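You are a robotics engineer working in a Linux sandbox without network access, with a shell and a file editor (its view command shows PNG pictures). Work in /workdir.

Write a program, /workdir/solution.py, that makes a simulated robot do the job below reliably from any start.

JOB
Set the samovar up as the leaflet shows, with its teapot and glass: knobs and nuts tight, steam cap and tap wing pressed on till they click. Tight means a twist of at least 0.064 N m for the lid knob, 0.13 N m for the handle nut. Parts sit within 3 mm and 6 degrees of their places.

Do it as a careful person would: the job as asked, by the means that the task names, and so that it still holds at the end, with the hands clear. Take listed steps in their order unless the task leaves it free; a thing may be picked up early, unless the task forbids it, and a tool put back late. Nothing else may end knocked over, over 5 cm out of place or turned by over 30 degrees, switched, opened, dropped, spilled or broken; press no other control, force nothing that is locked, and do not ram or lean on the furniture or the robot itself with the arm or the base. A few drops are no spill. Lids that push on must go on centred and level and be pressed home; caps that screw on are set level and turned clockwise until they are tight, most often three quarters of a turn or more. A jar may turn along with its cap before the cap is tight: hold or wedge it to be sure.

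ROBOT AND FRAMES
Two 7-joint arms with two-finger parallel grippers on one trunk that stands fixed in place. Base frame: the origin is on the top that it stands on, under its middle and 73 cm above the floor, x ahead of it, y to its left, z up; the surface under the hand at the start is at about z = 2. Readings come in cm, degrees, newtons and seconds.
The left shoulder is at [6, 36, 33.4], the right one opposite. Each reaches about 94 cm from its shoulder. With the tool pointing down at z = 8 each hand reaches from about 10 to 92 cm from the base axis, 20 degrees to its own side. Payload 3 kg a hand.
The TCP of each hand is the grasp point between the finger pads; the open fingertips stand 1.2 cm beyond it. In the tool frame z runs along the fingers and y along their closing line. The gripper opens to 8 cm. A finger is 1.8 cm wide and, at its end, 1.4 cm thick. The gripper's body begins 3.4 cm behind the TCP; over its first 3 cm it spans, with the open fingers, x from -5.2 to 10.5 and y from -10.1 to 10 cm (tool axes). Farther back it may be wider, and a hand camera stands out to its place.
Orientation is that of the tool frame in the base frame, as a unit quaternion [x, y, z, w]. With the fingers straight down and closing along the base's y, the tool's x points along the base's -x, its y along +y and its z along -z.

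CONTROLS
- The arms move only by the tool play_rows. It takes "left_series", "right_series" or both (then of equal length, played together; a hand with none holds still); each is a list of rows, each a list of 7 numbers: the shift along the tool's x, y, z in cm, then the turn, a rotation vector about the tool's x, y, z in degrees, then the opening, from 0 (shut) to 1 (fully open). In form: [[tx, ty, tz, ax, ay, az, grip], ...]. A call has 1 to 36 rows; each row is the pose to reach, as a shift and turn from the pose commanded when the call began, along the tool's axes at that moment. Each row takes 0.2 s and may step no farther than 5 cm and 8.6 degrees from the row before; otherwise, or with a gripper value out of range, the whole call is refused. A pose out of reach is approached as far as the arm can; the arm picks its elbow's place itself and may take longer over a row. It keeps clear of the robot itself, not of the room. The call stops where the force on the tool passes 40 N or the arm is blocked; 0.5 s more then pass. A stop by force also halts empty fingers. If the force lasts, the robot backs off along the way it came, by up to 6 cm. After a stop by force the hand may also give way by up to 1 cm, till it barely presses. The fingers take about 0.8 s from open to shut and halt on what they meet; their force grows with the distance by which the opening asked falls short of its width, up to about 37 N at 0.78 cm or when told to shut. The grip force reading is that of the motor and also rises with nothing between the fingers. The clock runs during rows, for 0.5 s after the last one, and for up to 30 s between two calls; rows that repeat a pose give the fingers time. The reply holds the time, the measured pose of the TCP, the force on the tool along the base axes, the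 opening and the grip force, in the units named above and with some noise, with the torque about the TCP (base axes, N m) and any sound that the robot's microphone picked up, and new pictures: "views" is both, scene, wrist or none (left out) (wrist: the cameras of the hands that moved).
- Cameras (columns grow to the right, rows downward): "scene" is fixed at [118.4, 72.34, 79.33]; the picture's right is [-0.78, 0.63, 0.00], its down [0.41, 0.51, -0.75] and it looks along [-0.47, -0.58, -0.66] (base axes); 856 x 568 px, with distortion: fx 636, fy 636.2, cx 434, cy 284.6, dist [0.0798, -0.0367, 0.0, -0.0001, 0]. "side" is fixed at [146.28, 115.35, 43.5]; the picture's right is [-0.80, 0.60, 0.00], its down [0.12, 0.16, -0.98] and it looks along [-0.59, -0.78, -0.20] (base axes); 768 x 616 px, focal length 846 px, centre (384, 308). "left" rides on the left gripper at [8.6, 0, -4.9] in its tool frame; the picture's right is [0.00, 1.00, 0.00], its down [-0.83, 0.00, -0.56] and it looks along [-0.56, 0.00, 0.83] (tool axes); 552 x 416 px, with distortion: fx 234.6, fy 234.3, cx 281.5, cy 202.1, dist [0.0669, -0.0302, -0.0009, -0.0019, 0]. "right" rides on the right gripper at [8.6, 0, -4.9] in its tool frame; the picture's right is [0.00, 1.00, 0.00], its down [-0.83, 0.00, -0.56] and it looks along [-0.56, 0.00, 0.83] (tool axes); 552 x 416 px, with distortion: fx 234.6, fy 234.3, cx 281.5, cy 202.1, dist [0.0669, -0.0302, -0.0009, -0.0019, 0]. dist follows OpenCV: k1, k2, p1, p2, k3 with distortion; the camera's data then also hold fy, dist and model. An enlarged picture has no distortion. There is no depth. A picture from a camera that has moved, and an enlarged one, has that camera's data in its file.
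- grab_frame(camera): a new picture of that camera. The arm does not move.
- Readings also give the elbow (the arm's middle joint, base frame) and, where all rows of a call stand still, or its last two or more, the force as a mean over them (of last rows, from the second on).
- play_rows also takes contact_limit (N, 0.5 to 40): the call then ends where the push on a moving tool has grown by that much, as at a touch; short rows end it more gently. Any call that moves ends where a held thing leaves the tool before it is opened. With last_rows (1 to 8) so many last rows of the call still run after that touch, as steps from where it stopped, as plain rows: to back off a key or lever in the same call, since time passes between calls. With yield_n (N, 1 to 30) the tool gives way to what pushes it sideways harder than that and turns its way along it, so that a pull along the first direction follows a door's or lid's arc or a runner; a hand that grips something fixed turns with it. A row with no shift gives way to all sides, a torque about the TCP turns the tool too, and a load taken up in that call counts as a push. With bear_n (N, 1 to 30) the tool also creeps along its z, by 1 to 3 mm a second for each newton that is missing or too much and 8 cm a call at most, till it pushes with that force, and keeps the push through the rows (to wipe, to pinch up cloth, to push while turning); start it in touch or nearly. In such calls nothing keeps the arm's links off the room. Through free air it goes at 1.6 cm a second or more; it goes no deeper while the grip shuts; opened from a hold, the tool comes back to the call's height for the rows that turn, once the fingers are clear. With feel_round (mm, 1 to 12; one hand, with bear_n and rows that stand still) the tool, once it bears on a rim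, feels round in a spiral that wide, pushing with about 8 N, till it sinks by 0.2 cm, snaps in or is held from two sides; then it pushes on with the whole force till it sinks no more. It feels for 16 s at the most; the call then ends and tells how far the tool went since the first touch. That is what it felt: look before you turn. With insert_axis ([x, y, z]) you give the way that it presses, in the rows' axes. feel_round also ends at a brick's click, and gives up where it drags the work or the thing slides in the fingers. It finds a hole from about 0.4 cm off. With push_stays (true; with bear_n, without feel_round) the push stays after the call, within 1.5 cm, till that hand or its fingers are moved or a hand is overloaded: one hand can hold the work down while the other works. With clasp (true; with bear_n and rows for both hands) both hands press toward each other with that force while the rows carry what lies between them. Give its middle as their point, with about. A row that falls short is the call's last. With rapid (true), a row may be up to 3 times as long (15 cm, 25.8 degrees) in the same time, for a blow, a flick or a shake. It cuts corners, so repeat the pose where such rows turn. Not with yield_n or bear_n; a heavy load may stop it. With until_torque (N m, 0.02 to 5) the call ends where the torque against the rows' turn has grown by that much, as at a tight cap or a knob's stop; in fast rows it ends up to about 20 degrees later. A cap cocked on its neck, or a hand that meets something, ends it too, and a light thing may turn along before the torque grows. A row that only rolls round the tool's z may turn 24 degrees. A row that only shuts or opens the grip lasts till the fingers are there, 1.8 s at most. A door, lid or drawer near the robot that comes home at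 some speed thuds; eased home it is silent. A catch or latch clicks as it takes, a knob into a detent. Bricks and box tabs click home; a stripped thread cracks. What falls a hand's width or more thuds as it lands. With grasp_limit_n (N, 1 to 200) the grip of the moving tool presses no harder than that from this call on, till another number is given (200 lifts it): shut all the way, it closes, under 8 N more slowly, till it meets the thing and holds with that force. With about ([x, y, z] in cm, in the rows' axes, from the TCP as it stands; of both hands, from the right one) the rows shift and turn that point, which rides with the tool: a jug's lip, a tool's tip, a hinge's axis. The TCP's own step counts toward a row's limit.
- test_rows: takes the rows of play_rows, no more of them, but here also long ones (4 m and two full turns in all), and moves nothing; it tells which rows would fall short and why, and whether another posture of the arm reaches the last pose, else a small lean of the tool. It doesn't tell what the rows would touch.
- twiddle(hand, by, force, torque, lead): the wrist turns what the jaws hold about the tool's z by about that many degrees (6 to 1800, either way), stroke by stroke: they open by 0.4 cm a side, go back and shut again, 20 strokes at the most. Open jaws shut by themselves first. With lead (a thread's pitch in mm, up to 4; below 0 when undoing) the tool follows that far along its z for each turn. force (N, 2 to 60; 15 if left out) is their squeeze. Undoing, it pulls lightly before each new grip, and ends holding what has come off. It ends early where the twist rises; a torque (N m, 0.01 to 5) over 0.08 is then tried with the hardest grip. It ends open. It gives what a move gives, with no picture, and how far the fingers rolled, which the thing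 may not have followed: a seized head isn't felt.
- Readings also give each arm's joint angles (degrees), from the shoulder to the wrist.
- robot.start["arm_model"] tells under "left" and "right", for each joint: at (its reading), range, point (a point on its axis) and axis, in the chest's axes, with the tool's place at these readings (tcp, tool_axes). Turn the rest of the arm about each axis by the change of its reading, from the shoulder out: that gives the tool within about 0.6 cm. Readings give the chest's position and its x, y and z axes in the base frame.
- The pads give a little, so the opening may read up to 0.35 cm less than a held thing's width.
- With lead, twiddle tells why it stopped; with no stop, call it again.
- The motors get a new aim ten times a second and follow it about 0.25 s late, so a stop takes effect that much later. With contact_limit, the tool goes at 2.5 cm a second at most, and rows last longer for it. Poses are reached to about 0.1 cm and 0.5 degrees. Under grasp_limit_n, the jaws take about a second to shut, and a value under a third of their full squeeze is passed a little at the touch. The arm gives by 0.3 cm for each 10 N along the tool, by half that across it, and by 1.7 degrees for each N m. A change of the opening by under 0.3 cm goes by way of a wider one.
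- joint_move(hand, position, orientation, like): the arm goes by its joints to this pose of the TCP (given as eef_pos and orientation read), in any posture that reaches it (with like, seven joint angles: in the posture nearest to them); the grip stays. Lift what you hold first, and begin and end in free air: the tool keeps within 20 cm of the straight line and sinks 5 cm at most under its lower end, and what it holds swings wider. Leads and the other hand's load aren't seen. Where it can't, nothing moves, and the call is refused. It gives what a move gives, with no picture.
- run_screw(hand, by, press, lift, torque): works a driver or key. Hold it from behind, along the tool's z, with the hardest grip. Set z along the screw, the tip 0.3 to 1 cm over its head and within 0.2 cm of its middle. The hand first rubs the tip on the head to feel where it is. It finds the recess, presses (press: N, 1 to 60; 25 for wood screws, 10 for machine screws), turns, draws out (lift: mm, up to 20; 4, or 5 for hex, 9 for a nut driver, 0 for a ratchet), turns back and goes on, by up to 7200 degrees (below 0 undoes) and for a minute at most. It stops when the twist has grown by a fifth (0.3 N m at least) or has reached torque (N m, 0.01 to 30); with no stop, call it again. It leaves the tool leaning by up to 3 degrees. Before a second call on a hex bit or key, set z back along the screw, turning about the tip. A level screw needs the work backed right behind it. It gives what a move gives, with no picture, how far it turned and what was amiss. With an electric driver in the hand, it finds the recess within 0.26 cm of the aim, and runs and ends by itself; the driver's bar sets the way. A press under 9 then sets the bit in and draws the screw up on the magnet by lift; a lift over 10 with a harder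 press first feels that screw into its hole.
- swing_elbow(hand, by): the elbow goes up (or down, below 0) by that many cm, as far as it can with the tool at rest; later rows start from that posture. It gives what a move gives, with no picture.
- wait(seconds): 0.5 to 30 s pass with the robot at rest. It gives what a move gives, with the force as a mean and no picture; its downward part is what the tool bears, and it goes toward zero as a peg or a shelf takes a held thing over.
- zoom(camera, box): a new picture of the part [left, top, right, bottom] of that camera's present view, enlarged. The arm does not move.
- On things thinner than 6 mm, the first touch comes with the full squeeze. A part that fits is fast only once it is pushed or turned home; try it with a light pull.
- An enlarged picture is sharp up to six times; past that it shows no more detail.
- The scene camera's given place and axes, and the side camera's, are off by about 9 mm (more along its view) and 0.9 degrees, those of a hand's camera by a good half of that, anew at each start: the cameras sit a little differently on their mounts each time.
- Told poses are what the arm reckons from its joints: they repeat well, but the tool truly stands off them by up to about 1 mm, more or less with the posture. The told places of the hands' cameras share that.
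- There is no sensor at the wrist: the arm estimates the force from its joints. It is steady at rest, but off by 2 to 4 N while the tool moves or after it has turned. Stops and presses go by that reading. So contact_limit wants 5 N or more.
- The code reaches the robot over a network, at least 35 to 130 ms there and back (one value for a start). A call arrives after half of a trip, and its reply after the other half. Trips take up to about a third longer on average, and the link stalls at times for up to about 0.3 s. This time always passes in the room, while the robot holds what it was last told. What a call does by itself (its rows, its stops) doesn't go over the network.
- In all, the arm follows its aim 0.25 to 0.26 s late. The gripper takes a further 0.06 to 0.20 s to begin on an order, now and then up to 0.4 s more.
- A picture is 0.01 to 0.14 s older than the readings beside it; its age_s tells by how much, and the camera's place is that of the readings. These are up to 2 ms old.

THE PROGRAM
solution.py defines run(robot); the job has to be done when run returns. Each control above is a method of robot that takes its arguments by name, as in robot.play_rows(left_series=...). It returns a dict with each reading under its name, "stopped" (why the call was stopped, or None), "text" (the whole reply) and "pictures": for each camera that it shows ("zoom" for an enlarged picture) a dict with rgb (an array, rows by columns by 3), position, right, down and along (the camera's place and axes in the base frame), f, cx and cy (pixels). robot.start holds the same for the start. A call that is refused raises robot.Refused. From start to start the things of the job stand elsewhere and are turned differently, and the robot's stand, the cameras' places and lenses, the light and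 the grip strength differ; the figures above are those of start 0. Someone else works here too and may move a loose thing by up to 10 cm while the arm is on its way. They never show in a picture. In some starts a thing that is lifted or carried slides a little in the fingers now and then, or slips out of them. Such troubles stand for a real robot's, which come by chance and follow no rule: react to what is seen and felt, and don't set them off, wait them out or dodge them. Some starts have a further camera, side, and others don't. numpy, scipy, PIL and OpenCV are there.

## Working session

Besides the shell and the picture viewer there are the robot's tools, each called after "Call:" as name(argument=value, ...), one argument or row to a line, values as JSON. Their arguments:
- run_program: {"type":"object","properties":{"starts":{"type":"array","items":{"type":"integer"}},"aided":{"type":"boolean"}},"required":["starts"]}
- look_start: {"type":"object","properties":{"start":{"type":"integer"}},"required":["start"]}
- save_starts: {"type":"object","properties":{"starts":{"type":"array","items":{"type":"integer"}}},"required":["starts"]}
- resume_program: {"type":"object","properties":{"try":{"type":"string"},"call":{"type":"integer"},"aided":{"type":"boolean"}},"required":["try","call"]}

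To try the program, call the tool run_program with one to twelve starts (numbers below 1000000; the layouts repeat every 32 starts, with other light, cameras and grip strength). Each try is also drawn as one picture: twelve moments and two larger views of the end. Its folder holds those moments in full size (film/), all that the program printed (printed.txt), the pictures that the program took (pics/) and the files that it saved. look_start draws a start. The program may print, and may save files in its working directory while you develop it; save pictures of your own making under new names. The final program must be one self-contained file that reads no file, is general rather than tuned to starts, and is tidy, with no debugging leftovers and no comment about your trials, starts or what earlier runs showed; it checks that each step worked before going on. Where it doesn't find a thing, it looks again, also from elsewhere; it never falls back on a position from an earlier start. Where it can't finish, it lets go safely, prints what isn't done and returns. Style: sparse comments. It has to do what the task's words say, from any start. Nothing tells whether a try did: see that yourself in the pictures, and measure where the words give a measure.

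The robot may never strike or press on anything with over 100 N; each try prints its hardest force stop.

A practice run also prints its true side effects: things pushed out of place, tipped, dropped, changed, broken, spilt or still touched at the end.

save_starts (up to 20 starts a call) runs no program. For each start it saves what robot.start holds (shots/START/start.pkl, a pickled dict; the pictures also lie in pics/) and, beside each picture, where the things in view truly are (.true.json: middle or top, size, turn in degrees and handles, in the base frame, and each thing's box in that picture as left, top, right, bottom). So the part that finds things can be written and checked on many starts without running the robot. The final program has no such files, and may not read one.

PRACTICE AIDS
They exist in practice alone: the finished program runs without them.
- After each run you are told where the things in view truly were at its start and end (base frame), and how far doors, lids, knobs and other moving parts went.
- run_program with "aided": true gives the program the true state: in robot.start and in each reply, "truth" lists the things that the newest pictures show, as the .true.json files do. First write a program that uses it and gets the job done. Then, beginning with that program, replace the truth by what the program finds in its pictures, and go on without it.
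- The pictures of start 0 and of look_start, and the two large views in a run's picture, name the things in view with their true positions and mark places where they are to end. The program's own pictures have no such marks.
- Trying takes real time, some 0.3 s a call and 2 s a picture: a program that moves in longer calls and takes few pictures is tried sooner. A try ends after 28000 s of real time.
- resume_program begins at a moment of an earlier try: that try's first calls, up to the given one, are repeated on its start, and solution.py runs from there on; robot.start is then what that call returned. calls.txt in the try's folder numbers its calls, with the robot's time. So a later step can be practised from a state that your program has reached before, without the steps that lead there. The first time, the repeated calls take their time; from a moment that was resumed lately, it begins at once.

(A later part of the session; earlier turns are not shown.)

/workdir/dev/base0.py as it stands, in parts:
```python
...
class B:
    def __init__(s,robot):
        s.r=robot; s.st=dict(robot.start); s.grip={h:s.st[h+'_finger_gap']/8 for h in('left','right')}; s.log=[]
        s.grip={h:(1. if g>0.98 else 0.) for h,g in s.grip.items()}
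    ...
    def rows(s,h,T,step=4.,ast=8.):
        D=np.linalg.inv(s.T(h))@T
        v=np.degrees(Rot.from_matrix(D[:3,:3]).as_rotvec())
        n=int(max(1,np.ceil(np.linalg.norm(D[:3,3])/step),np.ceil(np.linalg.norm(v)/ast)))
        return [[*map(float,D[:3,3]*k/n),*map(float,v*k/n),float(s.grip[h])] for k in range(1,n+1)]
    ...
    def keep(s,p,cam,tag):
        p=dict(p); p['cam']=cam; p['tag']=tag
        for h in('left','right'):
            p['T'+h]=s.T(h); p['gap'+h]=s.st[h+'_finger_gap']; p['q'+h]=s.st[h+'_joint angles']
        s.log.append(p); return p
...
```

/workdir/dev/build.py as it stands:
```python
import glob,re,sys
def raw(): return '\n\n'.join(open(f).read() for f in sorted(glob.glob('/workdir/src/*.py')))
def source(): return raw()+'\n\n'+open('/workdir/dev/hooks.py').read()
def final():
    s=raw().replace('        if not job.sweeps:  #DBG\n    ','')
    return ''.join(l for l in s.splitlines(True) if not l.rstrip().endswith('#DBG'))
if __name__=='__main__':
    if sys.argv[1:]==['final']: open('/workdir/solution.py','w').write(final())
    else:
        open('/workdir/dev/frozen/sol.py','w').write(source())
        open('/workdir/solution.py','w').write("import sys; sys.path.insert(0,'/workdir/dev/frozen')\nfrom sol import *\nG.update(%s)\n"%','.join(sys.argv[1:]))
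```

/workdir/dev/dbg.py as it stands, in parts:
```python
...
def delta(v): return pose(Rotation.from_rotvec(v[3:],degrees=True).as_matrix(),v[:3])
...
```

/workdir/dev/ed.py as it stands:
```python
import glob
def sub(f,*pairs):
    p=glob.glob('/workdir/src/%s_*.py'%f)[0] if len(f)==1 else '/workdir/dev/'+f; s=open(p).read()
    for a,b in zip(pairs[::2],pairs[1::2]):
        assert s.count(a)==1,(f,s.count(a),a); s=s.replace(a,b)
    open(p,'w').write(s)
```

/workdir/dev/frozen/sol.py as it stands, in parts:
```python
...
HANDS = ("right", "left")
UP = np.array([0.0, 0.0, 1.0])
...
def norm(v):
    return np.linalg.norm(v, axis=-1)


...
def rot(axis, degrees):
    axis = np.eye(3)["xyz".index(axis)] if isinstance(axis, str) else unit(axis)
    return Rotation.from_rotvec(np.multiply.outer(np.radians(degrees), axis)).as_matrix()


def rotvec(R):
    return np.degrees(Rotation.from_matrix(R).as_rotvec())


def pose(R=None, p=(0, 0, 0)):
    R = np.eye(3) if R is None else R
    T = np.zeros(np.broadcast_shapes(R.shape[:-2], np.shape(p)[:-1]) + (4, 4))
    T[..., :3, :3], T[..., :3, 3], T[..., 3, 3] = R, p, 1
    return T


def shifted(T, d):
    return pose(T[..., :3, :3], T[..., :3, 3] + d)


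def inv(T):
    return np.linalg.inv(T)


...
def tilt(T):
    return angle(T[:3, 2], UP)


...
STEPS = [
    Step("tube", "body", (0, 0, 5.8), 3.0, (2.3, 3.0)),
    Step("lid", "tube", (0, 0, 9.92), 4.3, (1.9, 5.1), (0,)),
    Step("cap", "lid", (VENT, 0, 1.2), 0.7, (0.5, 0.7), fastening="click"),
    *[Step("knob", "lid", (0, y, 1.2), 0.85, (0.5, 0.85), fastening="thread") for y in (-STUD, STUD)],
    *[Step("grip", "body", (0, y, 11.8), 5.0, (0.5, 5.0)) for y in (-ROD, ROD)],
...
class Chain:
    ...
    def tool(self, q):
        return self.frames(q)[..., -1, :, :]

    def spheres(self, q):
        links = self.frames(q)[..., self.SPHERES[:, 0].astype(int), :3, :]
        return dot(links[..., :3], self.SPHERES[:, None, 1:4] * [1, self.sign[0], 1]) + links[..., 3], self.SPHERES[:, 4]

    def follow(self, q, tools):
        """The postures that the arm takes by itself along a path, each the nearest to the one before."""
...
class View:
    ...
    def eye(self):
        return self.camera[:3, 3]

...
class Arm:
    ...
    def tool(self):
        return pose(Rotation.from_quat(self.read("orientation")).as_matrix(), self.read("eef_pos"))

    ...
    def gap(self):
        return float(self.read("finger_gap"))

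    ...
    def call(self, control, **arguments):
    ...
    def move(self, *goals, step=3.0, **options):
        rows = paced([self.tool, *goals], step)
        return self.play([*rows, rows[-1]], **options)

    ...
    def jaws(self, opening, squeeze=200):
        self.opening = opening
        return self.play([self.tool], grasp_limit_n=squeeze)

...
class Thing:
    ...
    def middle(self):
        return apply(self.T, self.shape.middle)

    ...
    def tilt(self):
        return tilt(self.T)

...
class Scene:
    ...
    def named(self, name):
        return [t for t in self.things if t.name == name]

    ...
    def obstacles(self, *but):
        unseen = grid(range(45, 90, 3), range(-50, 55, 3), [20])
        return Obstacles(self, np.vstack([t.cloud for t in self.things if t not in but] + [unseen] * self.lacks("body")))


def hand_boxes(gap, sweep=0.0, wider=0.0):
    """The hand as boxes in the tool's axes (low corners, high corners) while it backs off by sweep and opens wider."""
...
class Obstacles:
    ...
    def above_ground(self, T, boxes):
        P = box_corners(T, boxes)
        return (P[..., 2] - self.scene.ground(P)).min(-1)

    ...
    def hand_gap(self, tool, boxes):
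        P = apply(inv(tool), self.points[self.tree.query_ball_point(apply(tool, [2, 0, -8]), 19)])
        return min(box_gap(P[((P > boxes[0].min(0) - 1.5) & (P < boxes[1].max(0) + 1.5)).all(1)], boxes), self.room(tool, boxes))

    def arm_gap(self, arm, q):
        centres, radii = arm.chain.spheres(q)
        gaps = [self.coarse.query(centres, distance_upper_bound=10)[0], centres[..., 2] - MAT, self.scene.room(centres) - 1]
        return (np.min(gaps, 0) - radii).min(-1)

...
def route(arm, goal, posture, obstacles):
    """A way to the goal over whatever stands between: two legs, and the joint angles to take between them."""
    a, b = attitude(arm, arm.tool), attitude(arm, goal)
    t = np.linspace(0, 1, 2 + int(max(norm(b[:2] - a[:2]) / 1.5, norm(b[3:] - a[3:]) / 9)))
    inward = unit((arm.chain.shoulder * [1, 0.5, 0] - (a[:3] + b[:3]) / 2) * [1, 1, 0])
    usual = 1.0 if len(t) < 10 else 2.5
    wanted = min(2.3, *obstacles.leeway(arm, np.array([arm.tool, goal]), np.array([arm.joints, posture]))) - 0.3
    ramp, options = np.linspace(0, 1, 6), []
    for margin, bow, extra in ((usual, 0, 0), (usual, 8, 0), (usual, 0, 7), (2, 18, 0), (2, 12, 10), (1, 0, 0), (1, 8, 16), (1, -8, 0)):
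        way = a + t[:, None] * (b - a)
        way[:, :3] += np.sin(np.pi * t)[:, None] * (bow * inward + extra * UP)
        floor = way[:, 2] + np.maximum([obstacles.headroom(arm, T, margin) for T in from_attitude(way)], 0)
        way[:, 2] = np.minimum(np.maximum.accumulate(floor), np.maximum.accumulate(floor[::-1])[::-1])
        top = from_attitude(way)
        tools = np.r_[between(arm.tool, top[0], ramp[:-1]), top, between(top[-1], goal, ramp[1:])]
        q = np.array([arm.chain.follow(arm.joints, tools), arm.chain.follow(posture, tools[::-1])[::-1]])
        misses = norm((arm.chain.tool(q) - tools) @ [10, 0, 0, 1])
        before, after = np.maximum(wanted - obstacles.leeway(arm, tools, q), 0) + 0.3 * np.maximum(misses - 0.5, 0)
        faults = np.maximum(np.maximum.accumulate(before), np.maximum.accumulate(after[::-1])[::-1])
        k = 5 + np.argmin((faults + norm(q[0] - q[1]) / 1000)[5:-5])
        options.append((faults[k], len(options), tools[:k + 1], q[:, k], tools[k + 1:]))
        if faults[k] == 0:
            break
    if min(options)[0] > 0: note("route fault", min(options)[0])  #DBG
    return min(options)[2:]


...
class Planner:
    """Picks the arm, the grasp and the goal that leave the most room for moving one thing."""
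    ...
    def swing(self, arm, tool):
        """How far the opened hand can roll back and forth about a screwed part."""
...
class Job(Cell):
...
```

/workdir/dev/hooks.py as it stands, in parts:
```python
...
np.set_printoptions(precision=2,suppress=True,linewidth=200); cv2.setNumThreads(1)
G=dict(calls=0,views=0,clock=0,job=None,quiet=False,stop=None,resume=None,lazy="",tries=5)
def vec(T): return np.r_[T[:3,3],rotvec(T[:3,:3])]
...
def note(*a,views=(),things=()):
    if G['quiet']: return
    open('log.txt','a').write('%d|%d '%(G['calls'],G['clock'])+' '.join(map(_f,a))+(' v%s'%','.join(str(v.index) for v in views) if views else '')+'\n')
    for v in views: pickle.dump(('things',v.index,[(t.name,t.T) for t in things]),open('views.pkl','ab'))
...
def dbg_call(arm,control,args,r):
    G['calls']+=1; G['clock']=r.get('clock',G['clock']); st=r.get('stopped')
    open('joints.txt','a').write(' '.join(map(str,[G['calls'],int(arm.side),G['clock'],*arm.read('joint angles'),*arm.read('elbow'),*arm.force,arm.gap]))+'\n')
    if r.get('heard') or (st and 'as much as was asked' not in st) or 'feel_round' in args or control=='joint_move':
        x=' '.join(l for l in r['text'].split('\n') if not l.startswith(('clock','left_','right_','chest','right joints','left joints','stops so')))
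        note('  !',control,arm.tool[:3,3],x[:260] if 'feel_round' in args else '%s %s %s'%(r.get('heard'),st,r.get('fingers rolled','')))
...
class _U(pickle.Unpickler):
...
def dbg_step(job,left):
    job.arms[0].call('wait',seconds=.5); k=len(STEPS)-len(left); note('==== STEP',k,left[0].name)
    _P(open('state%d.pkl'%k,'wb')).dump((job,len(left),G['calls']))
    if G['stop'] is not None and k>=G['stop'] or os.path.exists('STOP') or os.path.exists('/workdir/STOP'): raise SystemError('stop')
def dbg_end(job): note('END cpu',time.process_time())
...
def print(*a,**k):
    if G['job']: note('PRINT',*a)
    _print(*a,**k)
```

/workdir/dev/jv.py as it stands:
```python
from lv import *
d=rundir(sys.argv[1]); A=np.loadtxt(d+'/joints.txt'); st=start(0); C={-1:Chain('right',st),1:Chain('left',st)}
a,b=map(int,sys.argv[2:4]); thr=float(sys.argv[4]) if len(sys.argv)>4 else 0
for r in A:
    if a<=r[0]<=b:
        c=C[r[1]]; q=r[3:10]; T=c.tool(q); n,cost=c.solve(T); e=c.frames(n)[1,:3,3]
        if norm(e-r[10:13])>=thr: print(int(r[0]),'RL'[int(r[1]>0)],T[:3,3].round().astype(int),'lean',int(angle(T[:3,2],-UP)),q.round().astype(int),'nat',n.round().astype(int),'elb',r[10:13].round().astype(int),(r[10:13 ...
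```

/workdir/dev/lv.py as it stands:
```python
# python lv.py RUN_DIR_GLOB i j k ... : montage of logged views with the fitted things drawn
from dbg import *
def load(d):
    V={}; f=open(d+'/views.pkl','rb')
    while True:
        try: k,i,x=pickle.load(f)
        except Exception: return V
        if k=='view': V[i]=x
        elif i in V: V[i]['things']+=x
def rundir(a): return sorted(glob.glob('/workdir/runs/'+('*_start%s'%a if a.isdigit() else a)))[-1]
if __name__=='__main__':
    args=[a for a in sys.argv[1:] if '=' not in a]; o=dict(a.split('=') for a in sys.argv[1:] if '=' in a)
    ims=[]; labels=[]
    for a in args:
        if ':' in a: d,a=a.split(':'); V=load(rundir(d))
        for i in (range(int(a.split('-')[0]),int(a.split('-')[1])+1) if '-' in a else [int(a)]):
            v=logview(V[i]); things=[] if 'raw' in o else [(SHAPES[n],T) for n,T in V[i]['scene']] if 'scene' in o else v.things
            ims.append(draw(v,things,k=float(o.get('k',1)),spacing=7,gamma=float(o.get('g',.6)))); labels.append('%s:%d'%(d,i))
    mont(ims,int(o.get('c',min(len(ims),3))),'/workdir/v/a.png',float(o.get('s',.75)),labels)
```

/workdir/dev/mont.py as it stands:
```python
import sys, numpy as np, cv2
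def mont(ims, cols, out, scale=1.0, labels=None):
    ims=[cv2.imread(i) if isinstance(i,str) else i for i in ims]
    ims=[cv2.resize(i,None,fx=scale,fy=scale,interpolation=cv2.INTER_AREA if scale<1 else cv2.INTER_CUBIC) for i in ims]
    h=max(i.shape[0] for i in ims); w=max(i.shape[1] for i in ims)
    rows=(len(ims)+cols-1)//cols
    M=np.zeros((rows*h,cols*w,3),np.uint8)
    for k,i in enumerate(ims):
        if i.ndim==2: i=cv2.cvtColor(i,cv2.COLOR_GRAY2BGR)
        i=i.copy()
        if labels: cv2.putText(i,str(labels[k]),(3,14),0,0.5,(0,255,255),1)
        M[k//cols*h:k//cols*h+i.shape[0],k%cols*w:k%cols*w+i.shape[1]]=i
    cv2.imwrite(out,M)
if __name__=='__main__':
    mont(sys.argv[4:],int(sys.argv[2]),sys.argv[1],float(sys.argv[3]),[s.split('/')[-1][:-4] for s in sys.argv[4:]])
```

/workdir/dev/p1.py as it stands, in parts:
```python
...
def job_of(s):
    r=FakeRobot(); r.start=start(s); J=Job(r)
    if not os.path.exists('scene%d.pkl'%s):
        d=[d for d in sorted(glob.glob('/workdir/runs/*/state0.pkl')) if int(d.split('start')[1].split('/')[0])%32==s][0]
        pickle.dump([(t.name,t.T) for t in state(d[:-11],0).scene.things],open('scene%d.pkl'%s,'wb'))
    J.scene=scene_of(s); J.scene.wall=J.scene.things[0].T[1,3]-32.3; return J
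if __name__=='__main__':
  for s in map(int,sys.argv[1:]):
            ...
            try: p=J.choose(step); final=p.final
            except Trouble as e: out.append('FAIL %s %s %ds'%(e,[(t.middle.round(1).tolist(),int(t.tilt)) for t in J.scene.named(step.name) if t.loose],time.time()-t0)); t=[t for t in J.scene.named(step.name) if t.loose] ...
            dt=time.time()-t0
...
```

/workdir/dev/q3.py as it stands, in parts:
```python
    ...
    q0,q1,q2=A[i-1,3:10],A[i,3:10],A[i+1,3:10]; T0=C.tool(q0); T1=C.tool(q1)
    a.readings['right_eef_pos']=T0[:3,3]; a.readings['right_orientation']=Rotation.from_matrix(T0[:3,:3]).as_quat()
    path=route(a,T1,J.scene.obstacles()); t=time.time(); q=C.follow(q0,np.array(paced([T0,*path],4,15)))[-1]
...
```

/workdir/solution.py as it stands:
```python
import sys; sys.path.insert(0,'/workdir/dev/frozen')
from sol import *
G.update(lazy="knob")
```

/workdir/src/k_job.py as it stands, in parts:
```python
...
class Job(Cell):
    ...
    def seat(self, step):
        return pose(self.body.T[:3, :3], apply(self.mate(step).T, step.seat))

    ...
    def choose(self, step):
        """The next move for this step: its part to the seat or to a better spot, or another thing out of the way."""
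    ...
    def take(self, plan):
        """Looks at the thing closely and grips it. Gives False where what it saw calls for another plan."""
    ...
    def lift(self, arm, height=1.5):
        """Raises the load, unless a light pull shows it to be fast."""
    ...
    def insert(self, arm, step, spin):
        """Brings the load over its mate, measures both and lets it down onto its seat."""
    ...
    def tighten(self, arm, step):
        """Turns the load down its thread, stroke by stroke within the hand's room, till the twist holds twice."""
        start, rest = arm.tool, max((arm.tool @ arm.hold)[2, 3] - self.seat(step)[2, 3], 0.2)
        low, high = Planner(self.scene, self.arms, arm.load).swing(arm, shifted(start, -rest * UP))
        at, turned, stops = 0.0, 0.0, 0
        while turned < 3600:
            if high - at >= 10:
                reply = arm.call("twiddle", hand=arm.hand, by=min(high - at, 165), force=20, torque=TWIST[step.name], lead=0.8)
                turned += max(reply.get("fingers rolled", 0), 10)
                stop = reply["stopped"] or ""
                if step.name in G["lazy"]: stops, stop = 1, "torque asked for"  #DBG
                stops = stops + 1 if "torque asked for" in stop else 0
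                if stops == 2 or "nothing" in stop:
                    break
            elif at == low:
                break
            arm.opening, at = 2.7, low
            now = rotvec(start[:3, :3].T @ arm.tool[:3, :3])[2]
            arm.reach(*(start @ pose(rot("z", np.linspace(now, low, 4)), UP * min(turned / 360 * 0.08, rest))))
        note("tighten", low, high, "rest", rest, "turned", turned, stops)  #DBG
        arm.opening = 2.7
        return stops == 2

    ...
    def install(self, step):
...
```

```bash
cd /workdir/dev; python - <<'E'
from ed import sub
sub('a','''    return Rotation.from_rotvec(np.multiply.outer(np.radians(degrees), axis)).as_matrix()
''','''    K, a = np.cross(np.eye(3), axis), np.radians(degrees)[..., None, None]
    return np.eye(3) + np.sin(a) * K + (1 - np.cos(a)) * (K @ K)
''')
E
cat > mock.py <<'E'
# kinematic stand-in: runs the job on saved scenes and reports the least clearances
from p1 import *
import dbg
class Mock:
    Refused=KeyError
    def __init__(s,J): s.J=J; s.t=0; s.T={a.hand:a.tool for a in J.arms}; s.q={a.hand:a.joints for a in J.arms}; s.gap={h:8. for h in HANDS}; s.w=0; s.bad={}; s.n=0; s.jm=0
    def arm(s,h): return s.J.arms[HANDS.index(h)]
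    def reply(s,h,**k):
        s.n+=1; T=s.arm(h).chain.tool(s.q[h]); s.t+=.5
        return {h+'_eef_pos':T[:3,3],h+'_orientation':Rotation.from_matrix(T[:3,:3]).as_quat(),h+'_finger_gap':s.gap[h],h+'_joint angles':s.q[h],'stopped':None,'clock':s.t,**k}
    def flag(s,k,v): s.bad[s.step+':'+k]=round(float(min(v,s.bad.get(s.step+':'+k,9))),2)
    def check(s,h,Q,free):
        a=s.arm(h); O=s.J.scene.obstacles(a.load); g=O.arm_gap(a,Q).min()
        if g<.3: s.flag('arm',g)
        o=s.arm(HANDS[h=='right']); c,r=o.chain.spheres(s.q[o.hand]); g=(norm(a.chain.spheres(Q)[0][:,:,None]-c)-r).min()-5.7
        if g<3: s.flag('other',g)
        for T in a.chain.tool(Q):
            g=min(O.hand_gap(T,hand_boxes(s.gap[h]+.1)),O.above_ground(T,hand_boxes(s.gap[h]))+.2)
            if g<=0 and len(Q)>1 and not s.rel: s.flag('hand',g)
        s.rel=False
    def play_rows(s,contact_limit=None,**k):
        h='left' if 'left_series' in k else 'right'; rows=np.array(k[h+'_series']); a=s.arm(h); T=np.array([s.T[h]@delta(r[:6]) for r in rows])
        d=inv(np.r_[[s.T[h]],T[:-1]])@T; assert len(rows)<=36 and norm(d[:,:3,3]).max()<5 and norm(rotvec(d[:,:3,:3])).max()<8.6
        s.gap[h]=rows[-1,6]*8 or s.w; Q=a.chain.follow(s.q[h],T); s.check(h,Q,True); s.q[h]=Q[-1]; s.T[h]=T[-1]; s.t+=.2*len(rows)
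        m=norm(a.chain.tool(Q)[:,:3,3]-T[:,:3,3]).max()
        if m>.7: s.flag('miss',-m)
        return s.reply(h,heard='snap' if (contact_limit or 0)>14 else None)
    def joint_move(s,hand,position,orientation,like):
        s.T[hand]=pose(Rotation.from_quat(orientation).as_matrix(),position); s.q[hand]=s.arm(hand).chain.follow(np.array(like),np.array([s.T[hand]]*3))[-1]; s.jm+=1; s.check(hand,s.q[hand][None],True); return s.reply(hand)
    def twiddle(s,hand,**k): return s.reply(hand,stopped='torque asked for')
    def wait(s,seconds): return {}
def play(J,tag):
    M=Mock(J); M.step='start'; M.rel=False; out=[]; T0=time.time()
    for a in J.arms: a.robot=M
    dbg.dbg_call=lambda *a:None; Arm.view=lambda *a,**k:None; Job.measure=lambda *a,**k:.6; Job.measure_mate=lambda *a:True; Job.measure_hold=lambda *a:None
    Job.look_around=Job.survey=lambda *a:out.append('LOOK'); Job.inspect=lambda *a:[]
    def lower(self,arm,goal,beyond): arm.move(goal@inv(arm.hold),step=.5); return 0.
    Job.lower=lower
    def plan(p):
        M.w=p.grasp.width; M.step=p.thing.name; dt=time.time()-M.t0
        if not p.final or p.cost>6 or dt>8: out.append('%s%s %s%.0f p%d%s'%(p.thing.name,'' if p.final else '(%d>%d)'%(p.thing.tilt,tilt(p.goal)+.5),p.arm.hand[0],p.cost,p.grasp.pitch,' %ds'%dt if dt>8 else ''))
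        M.t0=time.time()
    dbg.dbg_plan=plan; dbg._print=lambda *a:out.append('PRINT '+a[0])
    dbg.note=lambda *a,**k:out.append('%s %s'%(a[0],np.round(a[1],1))) if a[0] in('route fault','draw') else None
    M.t0=time.time()
    try: getattr(J,'arrange',int)()
    except Trouble as e: out.append('FAIL %s'%e)
    for step in STEPS:
        M.t0=time.time(); ts=[t for t in J.scene.named(step.name) if t.loose]
        if not ts: out.append('NO '+step.name); continue
        try: J.install(step)
        except Trouble as e:
            out.append('FAIL %s %s %ds'%(e,[(*t.middle.round(1).tolist()[:2],int(t.tilt)) for t in ts],time.time()-M.t0)); t=ts[0]; t.T=J.seat(step)@pose(rot('z',step.facings[0])); t.fitted=True
    print(tag,'%ds'%(time.time()-T0),'sim %d calls %d jm %d:'%(M.t,M.n,M.jm),'; '.join(out),M.bad or '',flush=True)
import builtins; print=builtins.print
if __name__=='__main__':
    for s in map(int,sys.argv[1:]): play(job_of(s),s)
E
python mock.py 23 & python mock.py 21; wait
```

```text
23 53s sim 489 calls 322 jm 34: strainer(0>0) l7 p-37; route fault 1.1 {'cap:hand': 0.0}
21 63s sim 544 calls 379 jm 66: route fault 0.2; knob(0>0) r10 p45; wing l8 p-24; holder(0>0) l9 p7 8s; holder l6 p-24 9s {'cap:hand': 0.0}
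```

```bash
cd /workdir/dev; sed -i 's/if g<=0 and len(Q)>1 and not s.rel/if g<=0 and len(Q)>1 and free/; s/s.check(h,Q,True); s.q\[h\]=Q/s.check(h,Q,(contact_limit or 0)<14 and not s.pressed); s.pressed=(contact_limit or 0)>14 or s.pressed and len(rows)==1; s.q[h]=Q/; s/s.jm=0$/s.jm=0; s.pressed=False/' mock.py; python build.py 'lazy="knob"'
```

```text
(no output)
```

Call:
run_program(
  starts=[23,21],
)

```text
start 23: the program ran to its end; ended at 2619 s after 643 calls; force stops 0; side effects: none; picture: runs/021_start23/film.png
truly, at the start (base frame, cm): samovar body middle [67.0, 5.3, 10.4], turned 90.0 degrees; fire tube middle [82.6, -38.2, 9.5], turned -165.0 degrees; samovar lid middle [54.4, -20.3, 4.2], turned -119.0 degrees; handle grip middle [77.7, -9.2, 4.0], turned 49.0 degrees; handle grip middle [58.7, -32.1, 4.8], turned -175.0 degrees; samovar crown middle [48.0, 9.5, 3.9], turned 18.0 degrees; tap spindle middle [88.5, 29.2, 4.1], turned 176.0 degrees; small teapot middle [59.4, 35.9, 6.3], turned 60.0 degrees; tea strainer middle [86.0, 9.7, 4.2], turned 63.0 degrees; small teapot lid middle [85.3, 19.9, 3.6], turned 133.0 degrees; glass holder middle [77.2, 34.6, 4.6], turned 165.0 degrees; waisted tea glass middle [47.2, 25.1, 5.6], turned -67.0 degrees; lid knob middle [68.1, -13.3, 4.0], turned 27.0 degrees; handle nut middle [69.9, -39.9, 2.9], turned 29.0 degrees; lid knob middle [49.4, -9.3, 3.2], turned -7.0 degrees; handle nut middle [75.9, -39.5, 2.9], turned 90.0 degrees
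truly, at the end (base frame, cm): samovar body middle [66.9, 5.0, 10.4], turned 89.0 degrees; fire tube middle [62.0, 5.0, 15.3], turned -166.0 degrees; samovar lid middle [61.9, 5.0, 19.2], turned 88.0 degrees; handle grip middle [62.2, 15.2, 15.8], turned -130.0 degrees; handle grip middle [61.8, -5.1, 15.8], turned 161.0 degrees; samovar crown middle [48.0, 9.5, 3.9], turned 18.0 degrees; tap spindle middle [88.5, 29.2, 4.1], turned 176.0 degrees; small teapot middle [59.4, 35.9, 6.3], turned 60.0 degrees; tea strainer middle [86.0, 9.7, 4.2], turned 63.0 degrees; small teapot lid middle [85.3, 19.9, 3.6], turned 133.0 degrees; glass holder middle [77.2, 34.6, 4.6], turned 165.0 degrees; waisted tea glass middle [47.2, 25.1, 5.6], turned -67.0 degrees; lid knob middle [61.7, 0.4, 20.4], turned -85.0 degrees; handle nut middle [69.9, -39.9, 2.9], turned 29.0 degrees; lid knob middle [62.1, 9.5, 20.4], turned -58.0 degrees; handle nut middle [61.7, -5.1, 18.7], turned -19.0 degrees
Stopped: debug limit. Not done: nut, nut, spindle, wing, crown, teapot, strainer, potlid, holder, glass.

start 21: the program ran to its end; ended at 407 s after 273 calls; force stops 0; side effects: none; picture: runs/021_start21/film.png
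truly, at the start (base frame, cm): samovar body middle [65.5, 5.8, 10.4], turned 88.0 degrees; fire tube middle [62.3, -9.9, 9.5], turned -88.0 degrees; samovar lid middle [54.9, -25.2, 4.2], turned -60.0 degrees; handle grip middle [82.5, -34.1, 4.8], turned 118.0 degrees; handle grip middle [76.7, -20.3, 4.8], turned 98.0 degrees; samovar crown middle [54.8, 26.8, 4.7], turned 160.0 degrees; tap spindle middle [49.2, 19.1, 4.1], turned -118.0 degrees; small teapot middle [61.1, 39.3, 6.3], turned 180.0 degrees; tea strainer middle [65.2, 29.6, 5.0], turned -72.0 degrees; small teapot lid middle [75.6, 38.9, 4.4], turned -11.0 degrees; glass holder middle [84.1, 42.1, 4.6], turned -31.0 degrees; waisted tea glass middle [75.7, 21.8, 5.6], turned -85.0 degrees; lid knob middle [48.2, -8.4, 3.2], turned -50.0 degrees; handle nut middle [69.6, -35.2, 2.9], turned 130.0 degrees; lid knob middle [83.3, 1.2, 3.2], turned -34.0 degrees; handle nut middle [67.2, -29.7, 3.7], turned -177.0 degrees
truly, at the end (base frame, cm): samovar body middle [65.5, 5.8, 10.4], turned 88.0 degrees; fire tube middle [60.4, 5.9, 15.3], turned -89.0 degrees; samovar lid middle [60.5, 6.0, 19.2], turned 87.0 degrees; handle grip middle [82.5, -34.1, 4.8], turned 118.0 degrees; handle grip middle [76.7, -20.3, 4.8], turned 98.0 degrees; samovar crown middle [54.8, 26.8, 4.7], turned 160.0 degrees; tap spindle middle [49.2, 19.1, 4.1], turned -118.0 degrees; small teapot middle [61.1, 39.3, 6.3], turned 180.0 degrees; tea strainer middle [65.2, 29.6, 5.0], turned -72.0 degrees; small teapot lid middle [75.6, 38.9, 4.4], turned -11.0 degrees; glass holder middle [84.1, 42.1, 4.6], turned -31.0 degrees; waisted tea glass middle [75.7, 21.8, 5.6], turned -85.0 degrees; lid knob middle [48.2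, -8.4, 3.2], turned -50.0 degrees; handle nut middle [69.6, -35.2, 2.9], turned 130.0 degrees; lid knob middle [83.3, 1.2, 3.2], turned -34.0 degrees; handle nut middle [67.2, -29.7, 3.7], turned -177.0 degrees
something slipped out of the right hand; looking again
the cap is not where it was; looking again
the cap is not where it was; looking again
the cap is not where it was; looking again
the cap is not where it was; looking again
Stopped: debug limit. Not done: cap, knob, knob, grip, grip, nut, nut, spindle, wing, crown, teapot, strainer, potlid, holder, glass.
```

```bash
cd /workdir; sed -n '/STEP 7/,$p' runs/021_start23/log.txt | cut -c1-170; sed -n '/STEP 2/,$p' runs/021_start21/log.txt | cut -c1-200 | head -22; cd dev; python jv.py 23 268 360 | awk 'NR<8||NR%12==0'
```

```text
254|361 ==== STEP 7 nut
254|361 PLAN nut seat right cost 1.36 pitch 0 w 1.86 yaw 80 40 cpu 58
258|369   ! joint_move [77.77 -30.52 8.85] None None 
260|370 measure nut [0.08 -0.05 0.01 -0.00 0.00 0.00] at [75.85 -39.48 2.01] tilt 0.71 sup [0.82 0.67] v89,90
263|375 took [-0.03 -0.02 -0.02 0.18 0.15 -0.43] sunk 0 gap -0.05 f [1.20 -1.00 0.10]
268|383 mate body [0.04 0.04 -0.06] 0.03 sup 0.50 v91,92
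269|383 hold [0.00 0.00 -0.00 0.01 -0.10 -0.00] gap 1.81 sup 0.75 v93
272|388 lower [-0.01 -0.03 0.69 0.06 -0.02 -0.22] f [0.10 -0.60 -2.30] gap 1.81 True
273|389 lower [-0.01 -0.03 0.69 0.06 -0.02 -0.22] f [0.20 -0.50 0.20] gap 1.81 True
333|770 tighten -110.00 15.00 rest 0.69 turned 3640.00 0
337|774   ! joint_move [61.96 -4.83 23.28] None None 
338|775   ! joint_move [61.94 -4.81 23.26] None None 
340|777 measure nut [-0.04 0.03 0.05 -0.00 -0.00 -0.00] at [61.93 -4.88 17.80] tilt 0.51 sup [0.72 0.66] v94,95
340|777 mate body [-0.06 -0.01 -0.02] -0.21 sup 0.47 v94,95
340|777 VERIFY nut [0.02 0.07 0.00]
340|777 PLAN nut seat right cost 1.53 pitch 0 w 1.86 yaw 70 70 cpu 61
344|783 measure nut [0.04 -0.01 -0.01 0.00 -0.00 -0.00] at [61.95 -4.85 17.79] tilt 0.38 sup [0.69 0.70] v96,97
347|788 took [-0.02 -0.02 -0.02 0.07 -0.09 -0.02] sunk 0 gap -0.05 f [1.70 -0.60 0.10]
382|1059   ! twiddle [61.90 -4.96 19.02] None the twist at the wrist rose to the torque asked for 64.0
407|1251 tighten -80.00 45.00 rest 0.20 turned 3609.00 0
411|1255   ! joint_move [62.02 -4.84 23.09] None None 
412|1257   ! joint_move [62.00 -4.83 23.11] None None 
414|1258 measure nut [0.00 0.10 0.07 0.00 -0.00 0.00] at [61.86 -4.95 17.80] tilt 0.42 sup [0.72 0.67] v98,99
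414|1258 mate body [-0.04 -0.02 0.01] 0.08 sup 0.48 v98,99
414|1258 VERIFY nut [0.07 0.07 0.00]
414|1258 PLAN nut seat right cost 1.45 pitch 0 w 1.86 yaw 39 39 cpu 64
416|1265   ! joint_move [67.33 -0.62 25.36] None None 
420|1268 measure nut [-0.03 -0.04 -0.03 -0.00 0.00 0.00] at [61.91 -4.93 17.77] tilt 0.29 sup [0.64 0.66] v100,101
423|1273 took [0.01 -0.01 0.01 0.22 0.08 -0.17] sunk 0 gap -0.08 f [0.70 -1.50 0.30]
483|1707 tighten -110.00 15.00 rest 0.20 turned 3640.00 0
487|1711   ! joint_move [61.98 -4.86 22.97] None None 
488|1713   ! joint_move [61.99 -4.86 22.98] None None 
490|1714 measure nut [0.11 -0.06 0.05 -0.00 -0.00 -0.00] at [61.80 -4.98 17.79] tilt 0.94 sup [0.72 0.70] v102,103
490|1714 mate body [-0.07 -0.03 -0.02] -0.16 sup 0.45 v102,103
490|1714 VERIFY nut [0.07 0.08 0.00]
490|1714 PLAN nut seat right cost 1.50 pitch 0 w 1.86 yaw 39 39 cpu 66
492|1721   ! joint_move [68.98 0.70 24.78] None None 
496|1724 measure nut [-0.01 0.01 0.00 -0.00 0.00 -0.00] at [61.81 -4.97 17.79] tilt 0.62 sup [0.69 0.66] v104,105
499|1729 took [-0.00 -0.04 0.02 0.03 0.25 0.55] sunk 0 gap -0.05 f [3.10 -1.60 0.60]
557|2164 tighten -115.00 15.00 rest 0.20 turned 3655.00 0
561|2168   ! joint_move [61.90 -5.08 23.00] None None 
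562|2170   ! joint_move [61.88 -5.08 22.98] None None 
564|2171 measure nut [-0.18 -0.14 0.09 -0.00 -0.00 -0.01] at [61.67 -5.10 17.80] tilt 0.60 sup [0.72 0.68] v106,107
564|2171 mate body [-0.10 -0.07 0.01] -0.08 sup 0.41 v106,107
564|2171 VERIFY nut [0.12 0.08 0.00]
564|2171 PLAN nut seat right cost 1.69 pitch 0 w 1.86 yaw 54 54 cpu 69
568|2180   ! joint_move [67.20 2.25 25.11] None None 
570|2181 measure nut [0.03 0.01 0.03 0.00 0.00 0.00] at [61.69 -5.08 17.83] tilt 0.65 sup [0.70 0.66] v108,109
573|2186 took [-0.06 -0.01 0.01 -0.10 -0.05 0.10] sunk 0 gap -0.08 f [1.20 0.40 -0.70]
633|2604 tighten -95.00 30.00 rest 0.20 turned 3655.00 0
637|2608   ! joint_move [61.71 -5.09 23.41] None None 
638|2609   ! joint_move [61.70 -5.11 23.48] None None 
640|2611 measure nut [-0.08 0.11 0.06 0.00 -0.00 -0.00] at [61.62 -5.10 17.78] tilt 0.75 sup [0.72 0.66] v110,111
640|2611 mate body [-0.05 -0.01 -0.02] -0.07 sup 0.42 v110,111
640|2611 VERIFY nut [0.11 0.08 0.00]
640|2611 PRINT Stopped: debug limit. Not done: nut, nut, spindle, wing, crown, teapot, strainer, potlid, holder, glass.
642|2618   ! joint_move [41.97 -42.02 42.04] None None 
643|2619 END cpu 71.75
122|151 ==== STEP 2 cap
122|151 PLAN cap seat right cost 1.75 pitch 0 w 1.70 yaw 90 148 cpu 36
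124|157   ! joint_move [84.28 -32.26 10.48] None None 
128|161   ! joint_move [84.31 -32.39 9.23] None None 
130|162 measure cap [-0.06 0.00 0.07 -0.00 0.00 0.00] at [84.11 -39.29 2.07] tilt 0.36 sup [0.82 0.70] v54,55
133|167 took [0.01 -0.02 0.07 -0.08 -0.08 0.00] sunk 0 gap -0.09 f [-0.90 -0.40 0.30]
134|169 route fault 0.12
136|172   ! joint_move [84.15 -39.30 5.23] None None 
137|176   ! play_rows [58.57 -1.57 31.04] thud stopped in row 18 (right hand): the held thing left the tool; the commanded pose is now the measured one 
137|176 PRINT something slipped out of the right hand; looking again
142|186   ! joint_move [41.98 -42.00 42.00] None None 
145|190   ! joint_move [43.73 48.75 41.05] None None 
146|191   ! joint_move [43.75 48.80 41.05] None None 
152|204   ! joint_move [41.95 56.00 41.98] None None 
153|205   ! joint_move [42.00 55.96 41.95] None None 
156|209   ! joint_move [41.97 -41.98 41.99] None None 
160|216 SCENE  LACKS [] cpu 39.69
160|216 PLAN cap seat left cost 1.59 pitch 0 w 1.70 yaw -55 -31 cpu 43
162|224   ! joint_move [46.59 -29.79 39.64] None None 
163|225   ! joint_move [46.58 -29.80 39.65] None None 
165|230 short [-0.10 0.30 -0.29 0.10 -0.05 -0.52] [17.20 39.50 34.10 61.10 -20.90 84.80 -8.40]
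167|233   ! joint_move [63.47 -8.79 36.67] None None 
268 R [62 -5 22] lean 0 [ 34  22  -5 105   2  53 -13] nat [ 29  22   0 105   0  53 -11] elb [ 23 -26  59] [0 1 0]
269 R [62 -5 22] lean 0 [ 34  22  -5 105   2  53 -13] nat [ 29  22   0 105   0  53 -11] elb [ 23 -26  59] [0 1 0]
270 R [62 -5 21] lean 0 [ 34  23  -5 105   3  52 -13] nat [ 29  23   1 105   0  52 -12] elb [ 23 -25  59] [0 1 0]
271 R [62 -5 21] lean 0 [ 34  24  -5 105   2  52 -13] nat [ 30  24   0 105   0  51 -11] elb [ 23 -25  59] [0 1 0]
272 R [62 -5 20] lean 0 [ 34  24  -5 105   2  50 -13] nat [ 29  24   0 105   0  50 -11] elb [ 24 -25  59] [0 1 0]
273 R [62 -5 20] lean 0 [ 34  24  -5 105   2  50 -13] nat [ 29  24   0 105   0  50 -11] elb [ 24 -25  59] [0 1 0]
274 R [62 -5 20] lean 0 [ 36  24  -7 105   4  51   1] nat [ 29  24   1 105  -1  51   4] elb [ 23 -25  59] [-1  1  0]
279 R [62 -5 20] lean 0 [   6   27   26  105  -15   52 -112] nat [  29   24    0  105    0   50 -121] elb [ 26 -30  58] [ 2 -4  0]
291 R [62 -5 20] lean 0 [   3   28   29  105  -17   52 -110] nat [  29   24    0  106    0   50 -121] elb [ 27 -31  58] [ 3 -5 -1]
303 R [62 -5 19] lean 0 [   2   28   30  105  -18   51 -110] nat [  29   25    0  106    0   50 -121] elb [ 27 -31  58] [ 3 -5 -1]
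315 R [62 -5 19] lean 0 [   2   28   30  105  -18   51 -110] nat [  29   25    0  106   -1   49 -121] elb [ 27 -31  58] [ 3 -5 -1]
327 R [62 -5 19] lean 0 [   2   28   31  105  -18   52 -110] nat [  29   25    0  106   -1   50 -121] elb [ 27 -31  58] [ 3 -5 -1]
339 R [54  0 25] lean 0 [  32   14    5  113   -2   53 -112] nat [  37   14   -1  113    0   53 -114] elb [ 19 -27  62] [0 0 0]
351 R [62 -5 19] lean 0 [   6   27   25  105  -14   51 -112] nat [  30   25    0  106    0   50 -121] elb [ 27 -30  58] [ 2 -4 -1]
```

```bash
cd /workdir; grep -B5 -A8 'left the tool' runs/018_start18/log.txt | cut -c1-170 | head -16; cd dev; python lv.py 21:56-61 raw=1 s=.9
```

```text
62|42 SCENE peg mat 0 (70,-24), cup mat 0 (69,34), body 62 (60,5), lid 90 (61,-22), teapot 86 (59,41), tube 77 (66,-34), potlid 97 (71,48), glass 91 (74,22), strainer 84 
63|64 ==== STEP 0 tube
63|64 PLAN tube seat right cost 1.54 pitch 0 w 3.80 yaw 0 0 cpu 26
68|71 measure tube [0.07 -0.09 -0.06 0.00 0.00 -0.00] at [65.59 -33.78 2.74] tilt 0.17 sup [0.68 0.54] v40,41
71|76 took [0.00 0.07 -0.01 -0.11 0.23 0.34] sunk 0 gap -0.02 f [-0.10 -0.90 -0.50]
73|80   ! play_rows [65.99 -16.76 24.86] None stopped in row 8 (right hand): the held thing left the tool; the commanded pose is now the measured one 
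73|80 PRINT the right arm was stopped: stopped in row 8 (right hand): the held thing left the tool; the commanded pose is now the measured one; looking again
84|101 SCENE tube 83 (66,-30) LACKS [] cpu 28.48
84|101 PLAN tube seat right cost 1.54 pitch 0 w 3.80 yaw 49 50 cpu 28
88|105 measure tube [0.04 -0.02 -0.03 -0.00 -0.00 0.00] at [65.66 -30.04 2.77] tilt 0.32 sup [0.66 0.57] v46,47
91|110 took [-0.02 0.00 0.03 -0.31 -0.15 -0.31] sunk 0 gap -0.02 f [1.50 0.20 -0.40]
96|118 mate body [-0.01 0.03 0.01] 0.00 sup 0.65 v48,49
97|118 hold [-0.06 -0.00 -0.03 -0.08 0.15 -0.00] gap 3.77 sup 0.68 v50
100|126 lower [0.05 -0.06 -0.01 -0.27 0.06 -0.41] f [-0.10 0.20 0.70] gap 3.77 True
105|130 measure tube [0.02 -0.03 -0.05 -0.00 0.00 -0.00] at [59.88 5.02 7.76] tilt 0.01 sup [0.70 0.73] v51,52
```

View /workdir/v/a.png

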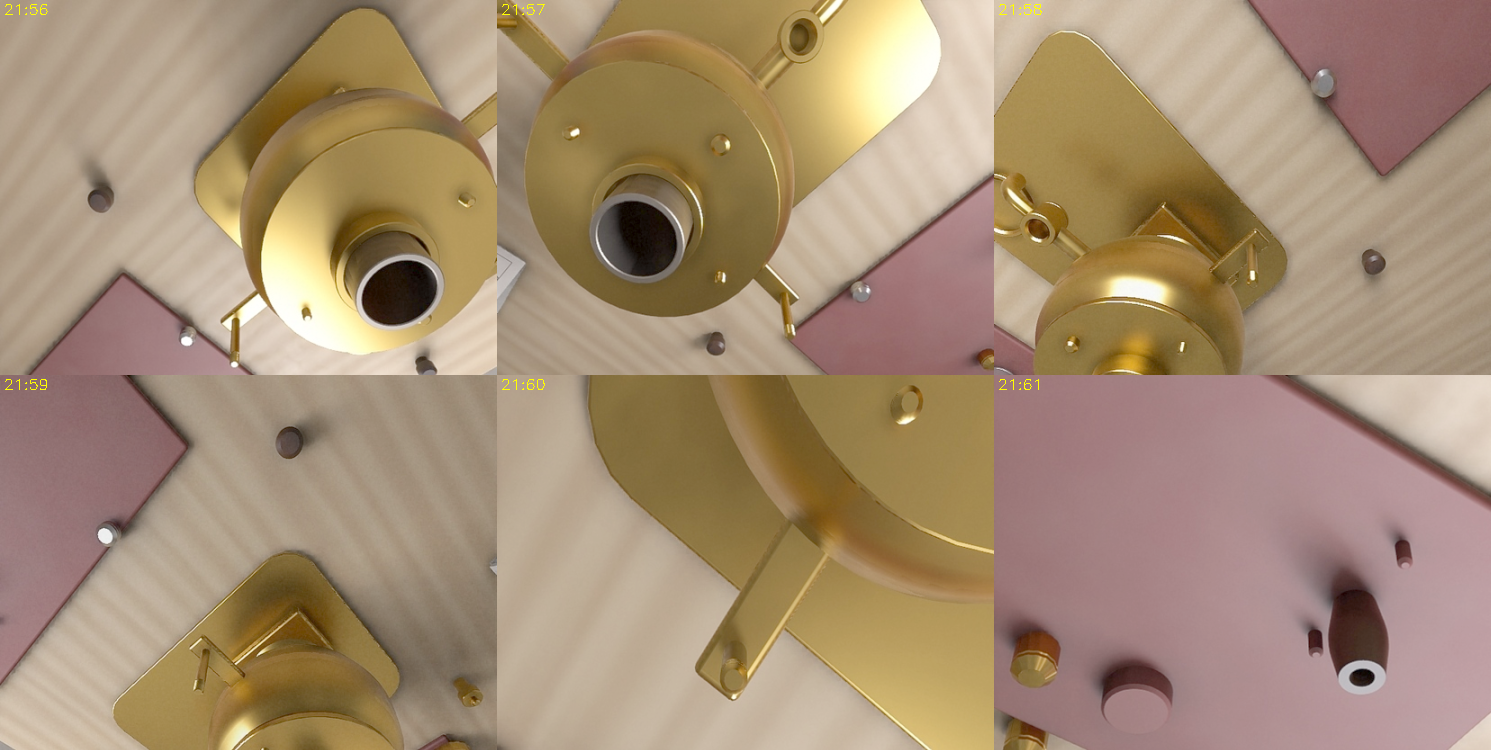

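```bash
cd /workdir/dev; python - <<'E'
from ed import sub
sub('hooks.py',"    if r.get('heard') or","    if time.time()-G['t0']>60*G['minutes']: raise SystemExit('watchdog')\n    if r.get('heard') or",'tries=5)','tries=5,minutes=22,t0=time.time())'," or control=='joint_move':",":","raise SystemError('stop')","raise SystemExit('stop')")
E
python build.py minutes=9; cat >> ../solution.py <<'E'
def run(robot):
    import sol
    G['robot']=robot
    job=sol._U(open('/workdir/runs/021_start23/state0.pkl','rb')).load()[0]; G['job']=job
    for a in job.arms: a.readings=dict(robot.start); a.opening=a.gap
    job.install(STEPS[5]); step=STEPS[7]; plan=job.choose(step); arm=plan.arm; job.take(plan); job.lift(arm)
    job.insert(arm,step,pose(job.seat(step)[:3,:3].T@plan.goal[:3,:3]))
    start=arm.tool; low,high=Planner(job.scene,job.arms,arm.load).swing(arm,shifted(start,-.6*UP)); note(low,high)
    def rows(targets,**o):
        T=inv(arm.tool); R=[]
        for a,z,g in targets: d=T@start@pose(rot('z',a),UP*z); R.append([*d[:3,3],*rotvec(d[:3,:3]),g/8])
        return arm.call('play_rows',right_series=np.round(R,4).tolist(),**o)
    def now(): return rotvec(start[:3,:3].T@arm.tool[:3,:3])[2]
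    def roll(b,g,st=23): 
        d=b-now(); n=int(abs(d)/st)+1; return [[0,0,0,0,0,d*min(k+1,n)/n,g/8] for k in range(n)]
    def nut():
        r=arm.call('grab_frame',camera='right'); t=min(r['truth'],key=lambda t:norm(np.array(t.get('centre',t.get('middle')))-arm.tool[:3,3])); return {k:v for k,v in t.items() if k in('centre','middle','turn','yaw','turn_deg')}
    def tq(r): return np.array(r['right_wrist_torque'])*10
    arm.jaws(2.6); total=0; n=0
    try: note(nut())
    except Exception as e: note(repr(e),str(arm.readings['truth'])[:400]); nut=lambda:0
    for k in range(34):
        t=G['clock']; back=roll(low,2.6)
        arm.call('play_rows',right_series=[[0,0,0,0,0,0,2.6/8]]*(k>0)+back+[back[-1],[*back[-1][:6],0]]); f0=arm.force
        go=roll(high,0); d=(inv(arm.tool)@start)[:3,3]+UP*min(.62,(total+120)/3600)
        r=arm.call('play_rows',right_series=[[*d,*x[3:]] for x in [[0]*7]+go],until_torque=.1); total+=now()-low
        note('S',k,G['clock']-t,int(total),int(now()),vec(inv(start)@arm.tool)[:3],f0,arm.force,tq(r),arm.gap,(r['stopped'] or '')[:70],nut() if k%4==0 or r['stopped'] else '')
        n+=bool(r['stopped'])
        if n>=2 and k>12: break
    for lim,st in((.1,3),(.16,3),(.2,3),(.3,3)):
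        back=roll(low,2.6); r=arm.call('play_rows',right_series=[[0,0,0,0,0,0,2.6/8]]+back+[back[-1],[*back[-1][:6],0]]); t0=tq(r)
        r=arm.call('play_rows',right_series=roll(low+60,0,st),until_torque=lim); t1=tq(r); w=arm.call('wait',seconds=.6)
        note('T',lim,int(now()-low),t0,t1,tq(w),arm.gap,(r['stopped'] or '')[:90],nut())
    back=roll(low,2.6); arm.call('play_rows',right_series=[[0,0,0,0,0,0,2.6/8]]+back)
    r=arm.call('twiddle',hand='right',by=80,force=37,torque=.16,lead=1); note(' '.join(l for l in r['text'].split('\n') if not l.startswith(('left','chest','right_j','right_e','right_o'))),nut())
E
```

```text
(no output)
```

Call:
run_program(
  starts=[23],
  aided=true,
)

```text
start 23: the program ran to its end; ended at 226 s after 109 calls; force stops 0; side effects: none; picture: runs/022_start23/film.png
truly, at the start (base frame, cm): samovar body middle [67.0, 5.3, 10.4], turned 90.0 degrees; fire tube middle [82.6, -38.2, 9.5], turned -165.0 degrees; samovar lid middle [54.4, -20.3, 4.2], turned -119.0 degrees; handle grip middle [77.7, -9.2, 4.0], turned 49.0 degrees; handle grip middle [58.7, -32.1, 4.8], turned -175.0 degrees; samovar crown middle [48.0, 9.5, 3.9], turned 18.0 degrees; tap spindle middle [88.5, 29.2, 4.1], turned 176.0 degrees; small teapot middle [59.4, 35.9, 6.3], turned 60.0 degrees; tea strainer middle [86.0, 9.7, 4.2], turned 63.0 degrees; small teapot lid middle [85.3, 19.9, 3.6], turned 133.0 degrees; glass holder middle [77.2, 34.6, 4.6], turned 165.0 degrees; waisted tea glass middle [47.2, 25.1, 5.6], turned -67.0 degrees; lid knob middle [68.1, -13.3, 4.0], turned 27.0 degrees; handle nut middle [69.9, -39.9, 2.9], turned 29.0 degrees; lid knob middle [49.4, -9.3, 3.2], turned -7.0 degrees; handle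 nut middle [75.9, -39.5, 2.9], turned 90.0 degrees
truly, at the end (base frame, cm): samovar body middle [67.0, 5.2, 10.4], turned 90.0 degrees; fire tube middle [82.6, -38.2, 9.5], turned -165.0 degrees; samovar lid middle [54.4, -20.3, 4.2], turned -119.0 degrees; handle grip middle [77.7, -9.2, 4.0], turned 49.0 degrees; handle grip middle [61.9, -4.9, 15.8], turned -173.0 degrees; samovar crown middle [48.0, 9.5, 3.9], turned 18.0 degrees; tap spindle middle [88.5, 29.2, 4.1], turned 176.0 degrees; small teapot middle [59.4, 35.9, 6.3], turned 60.0 degrees; tea strainer middle [86.0, 9.7, 4.2], turned 63.0 degrees; small teapot lid middle [85.3, 19.9, 3.6], turned 133.0 degrees; glass holder middle [77.2, 34.6, 4.6], turned 165.0 degrees; waisted tea glass middle [47.2, 25.1, 5.6], turned -67.0 degrees; lid knob middle [68.1, -13.3, 4.0], turned 27.0 degrees; handle nut middle [61.9, -5.0, 18.7], turned -20.0 degrees; lid knob middle [49.4, -9.3, 3.2], turned -7.0 degrees; handle nut middle [75.9, -39.5, 2.9], turned 90.0 degrees
```

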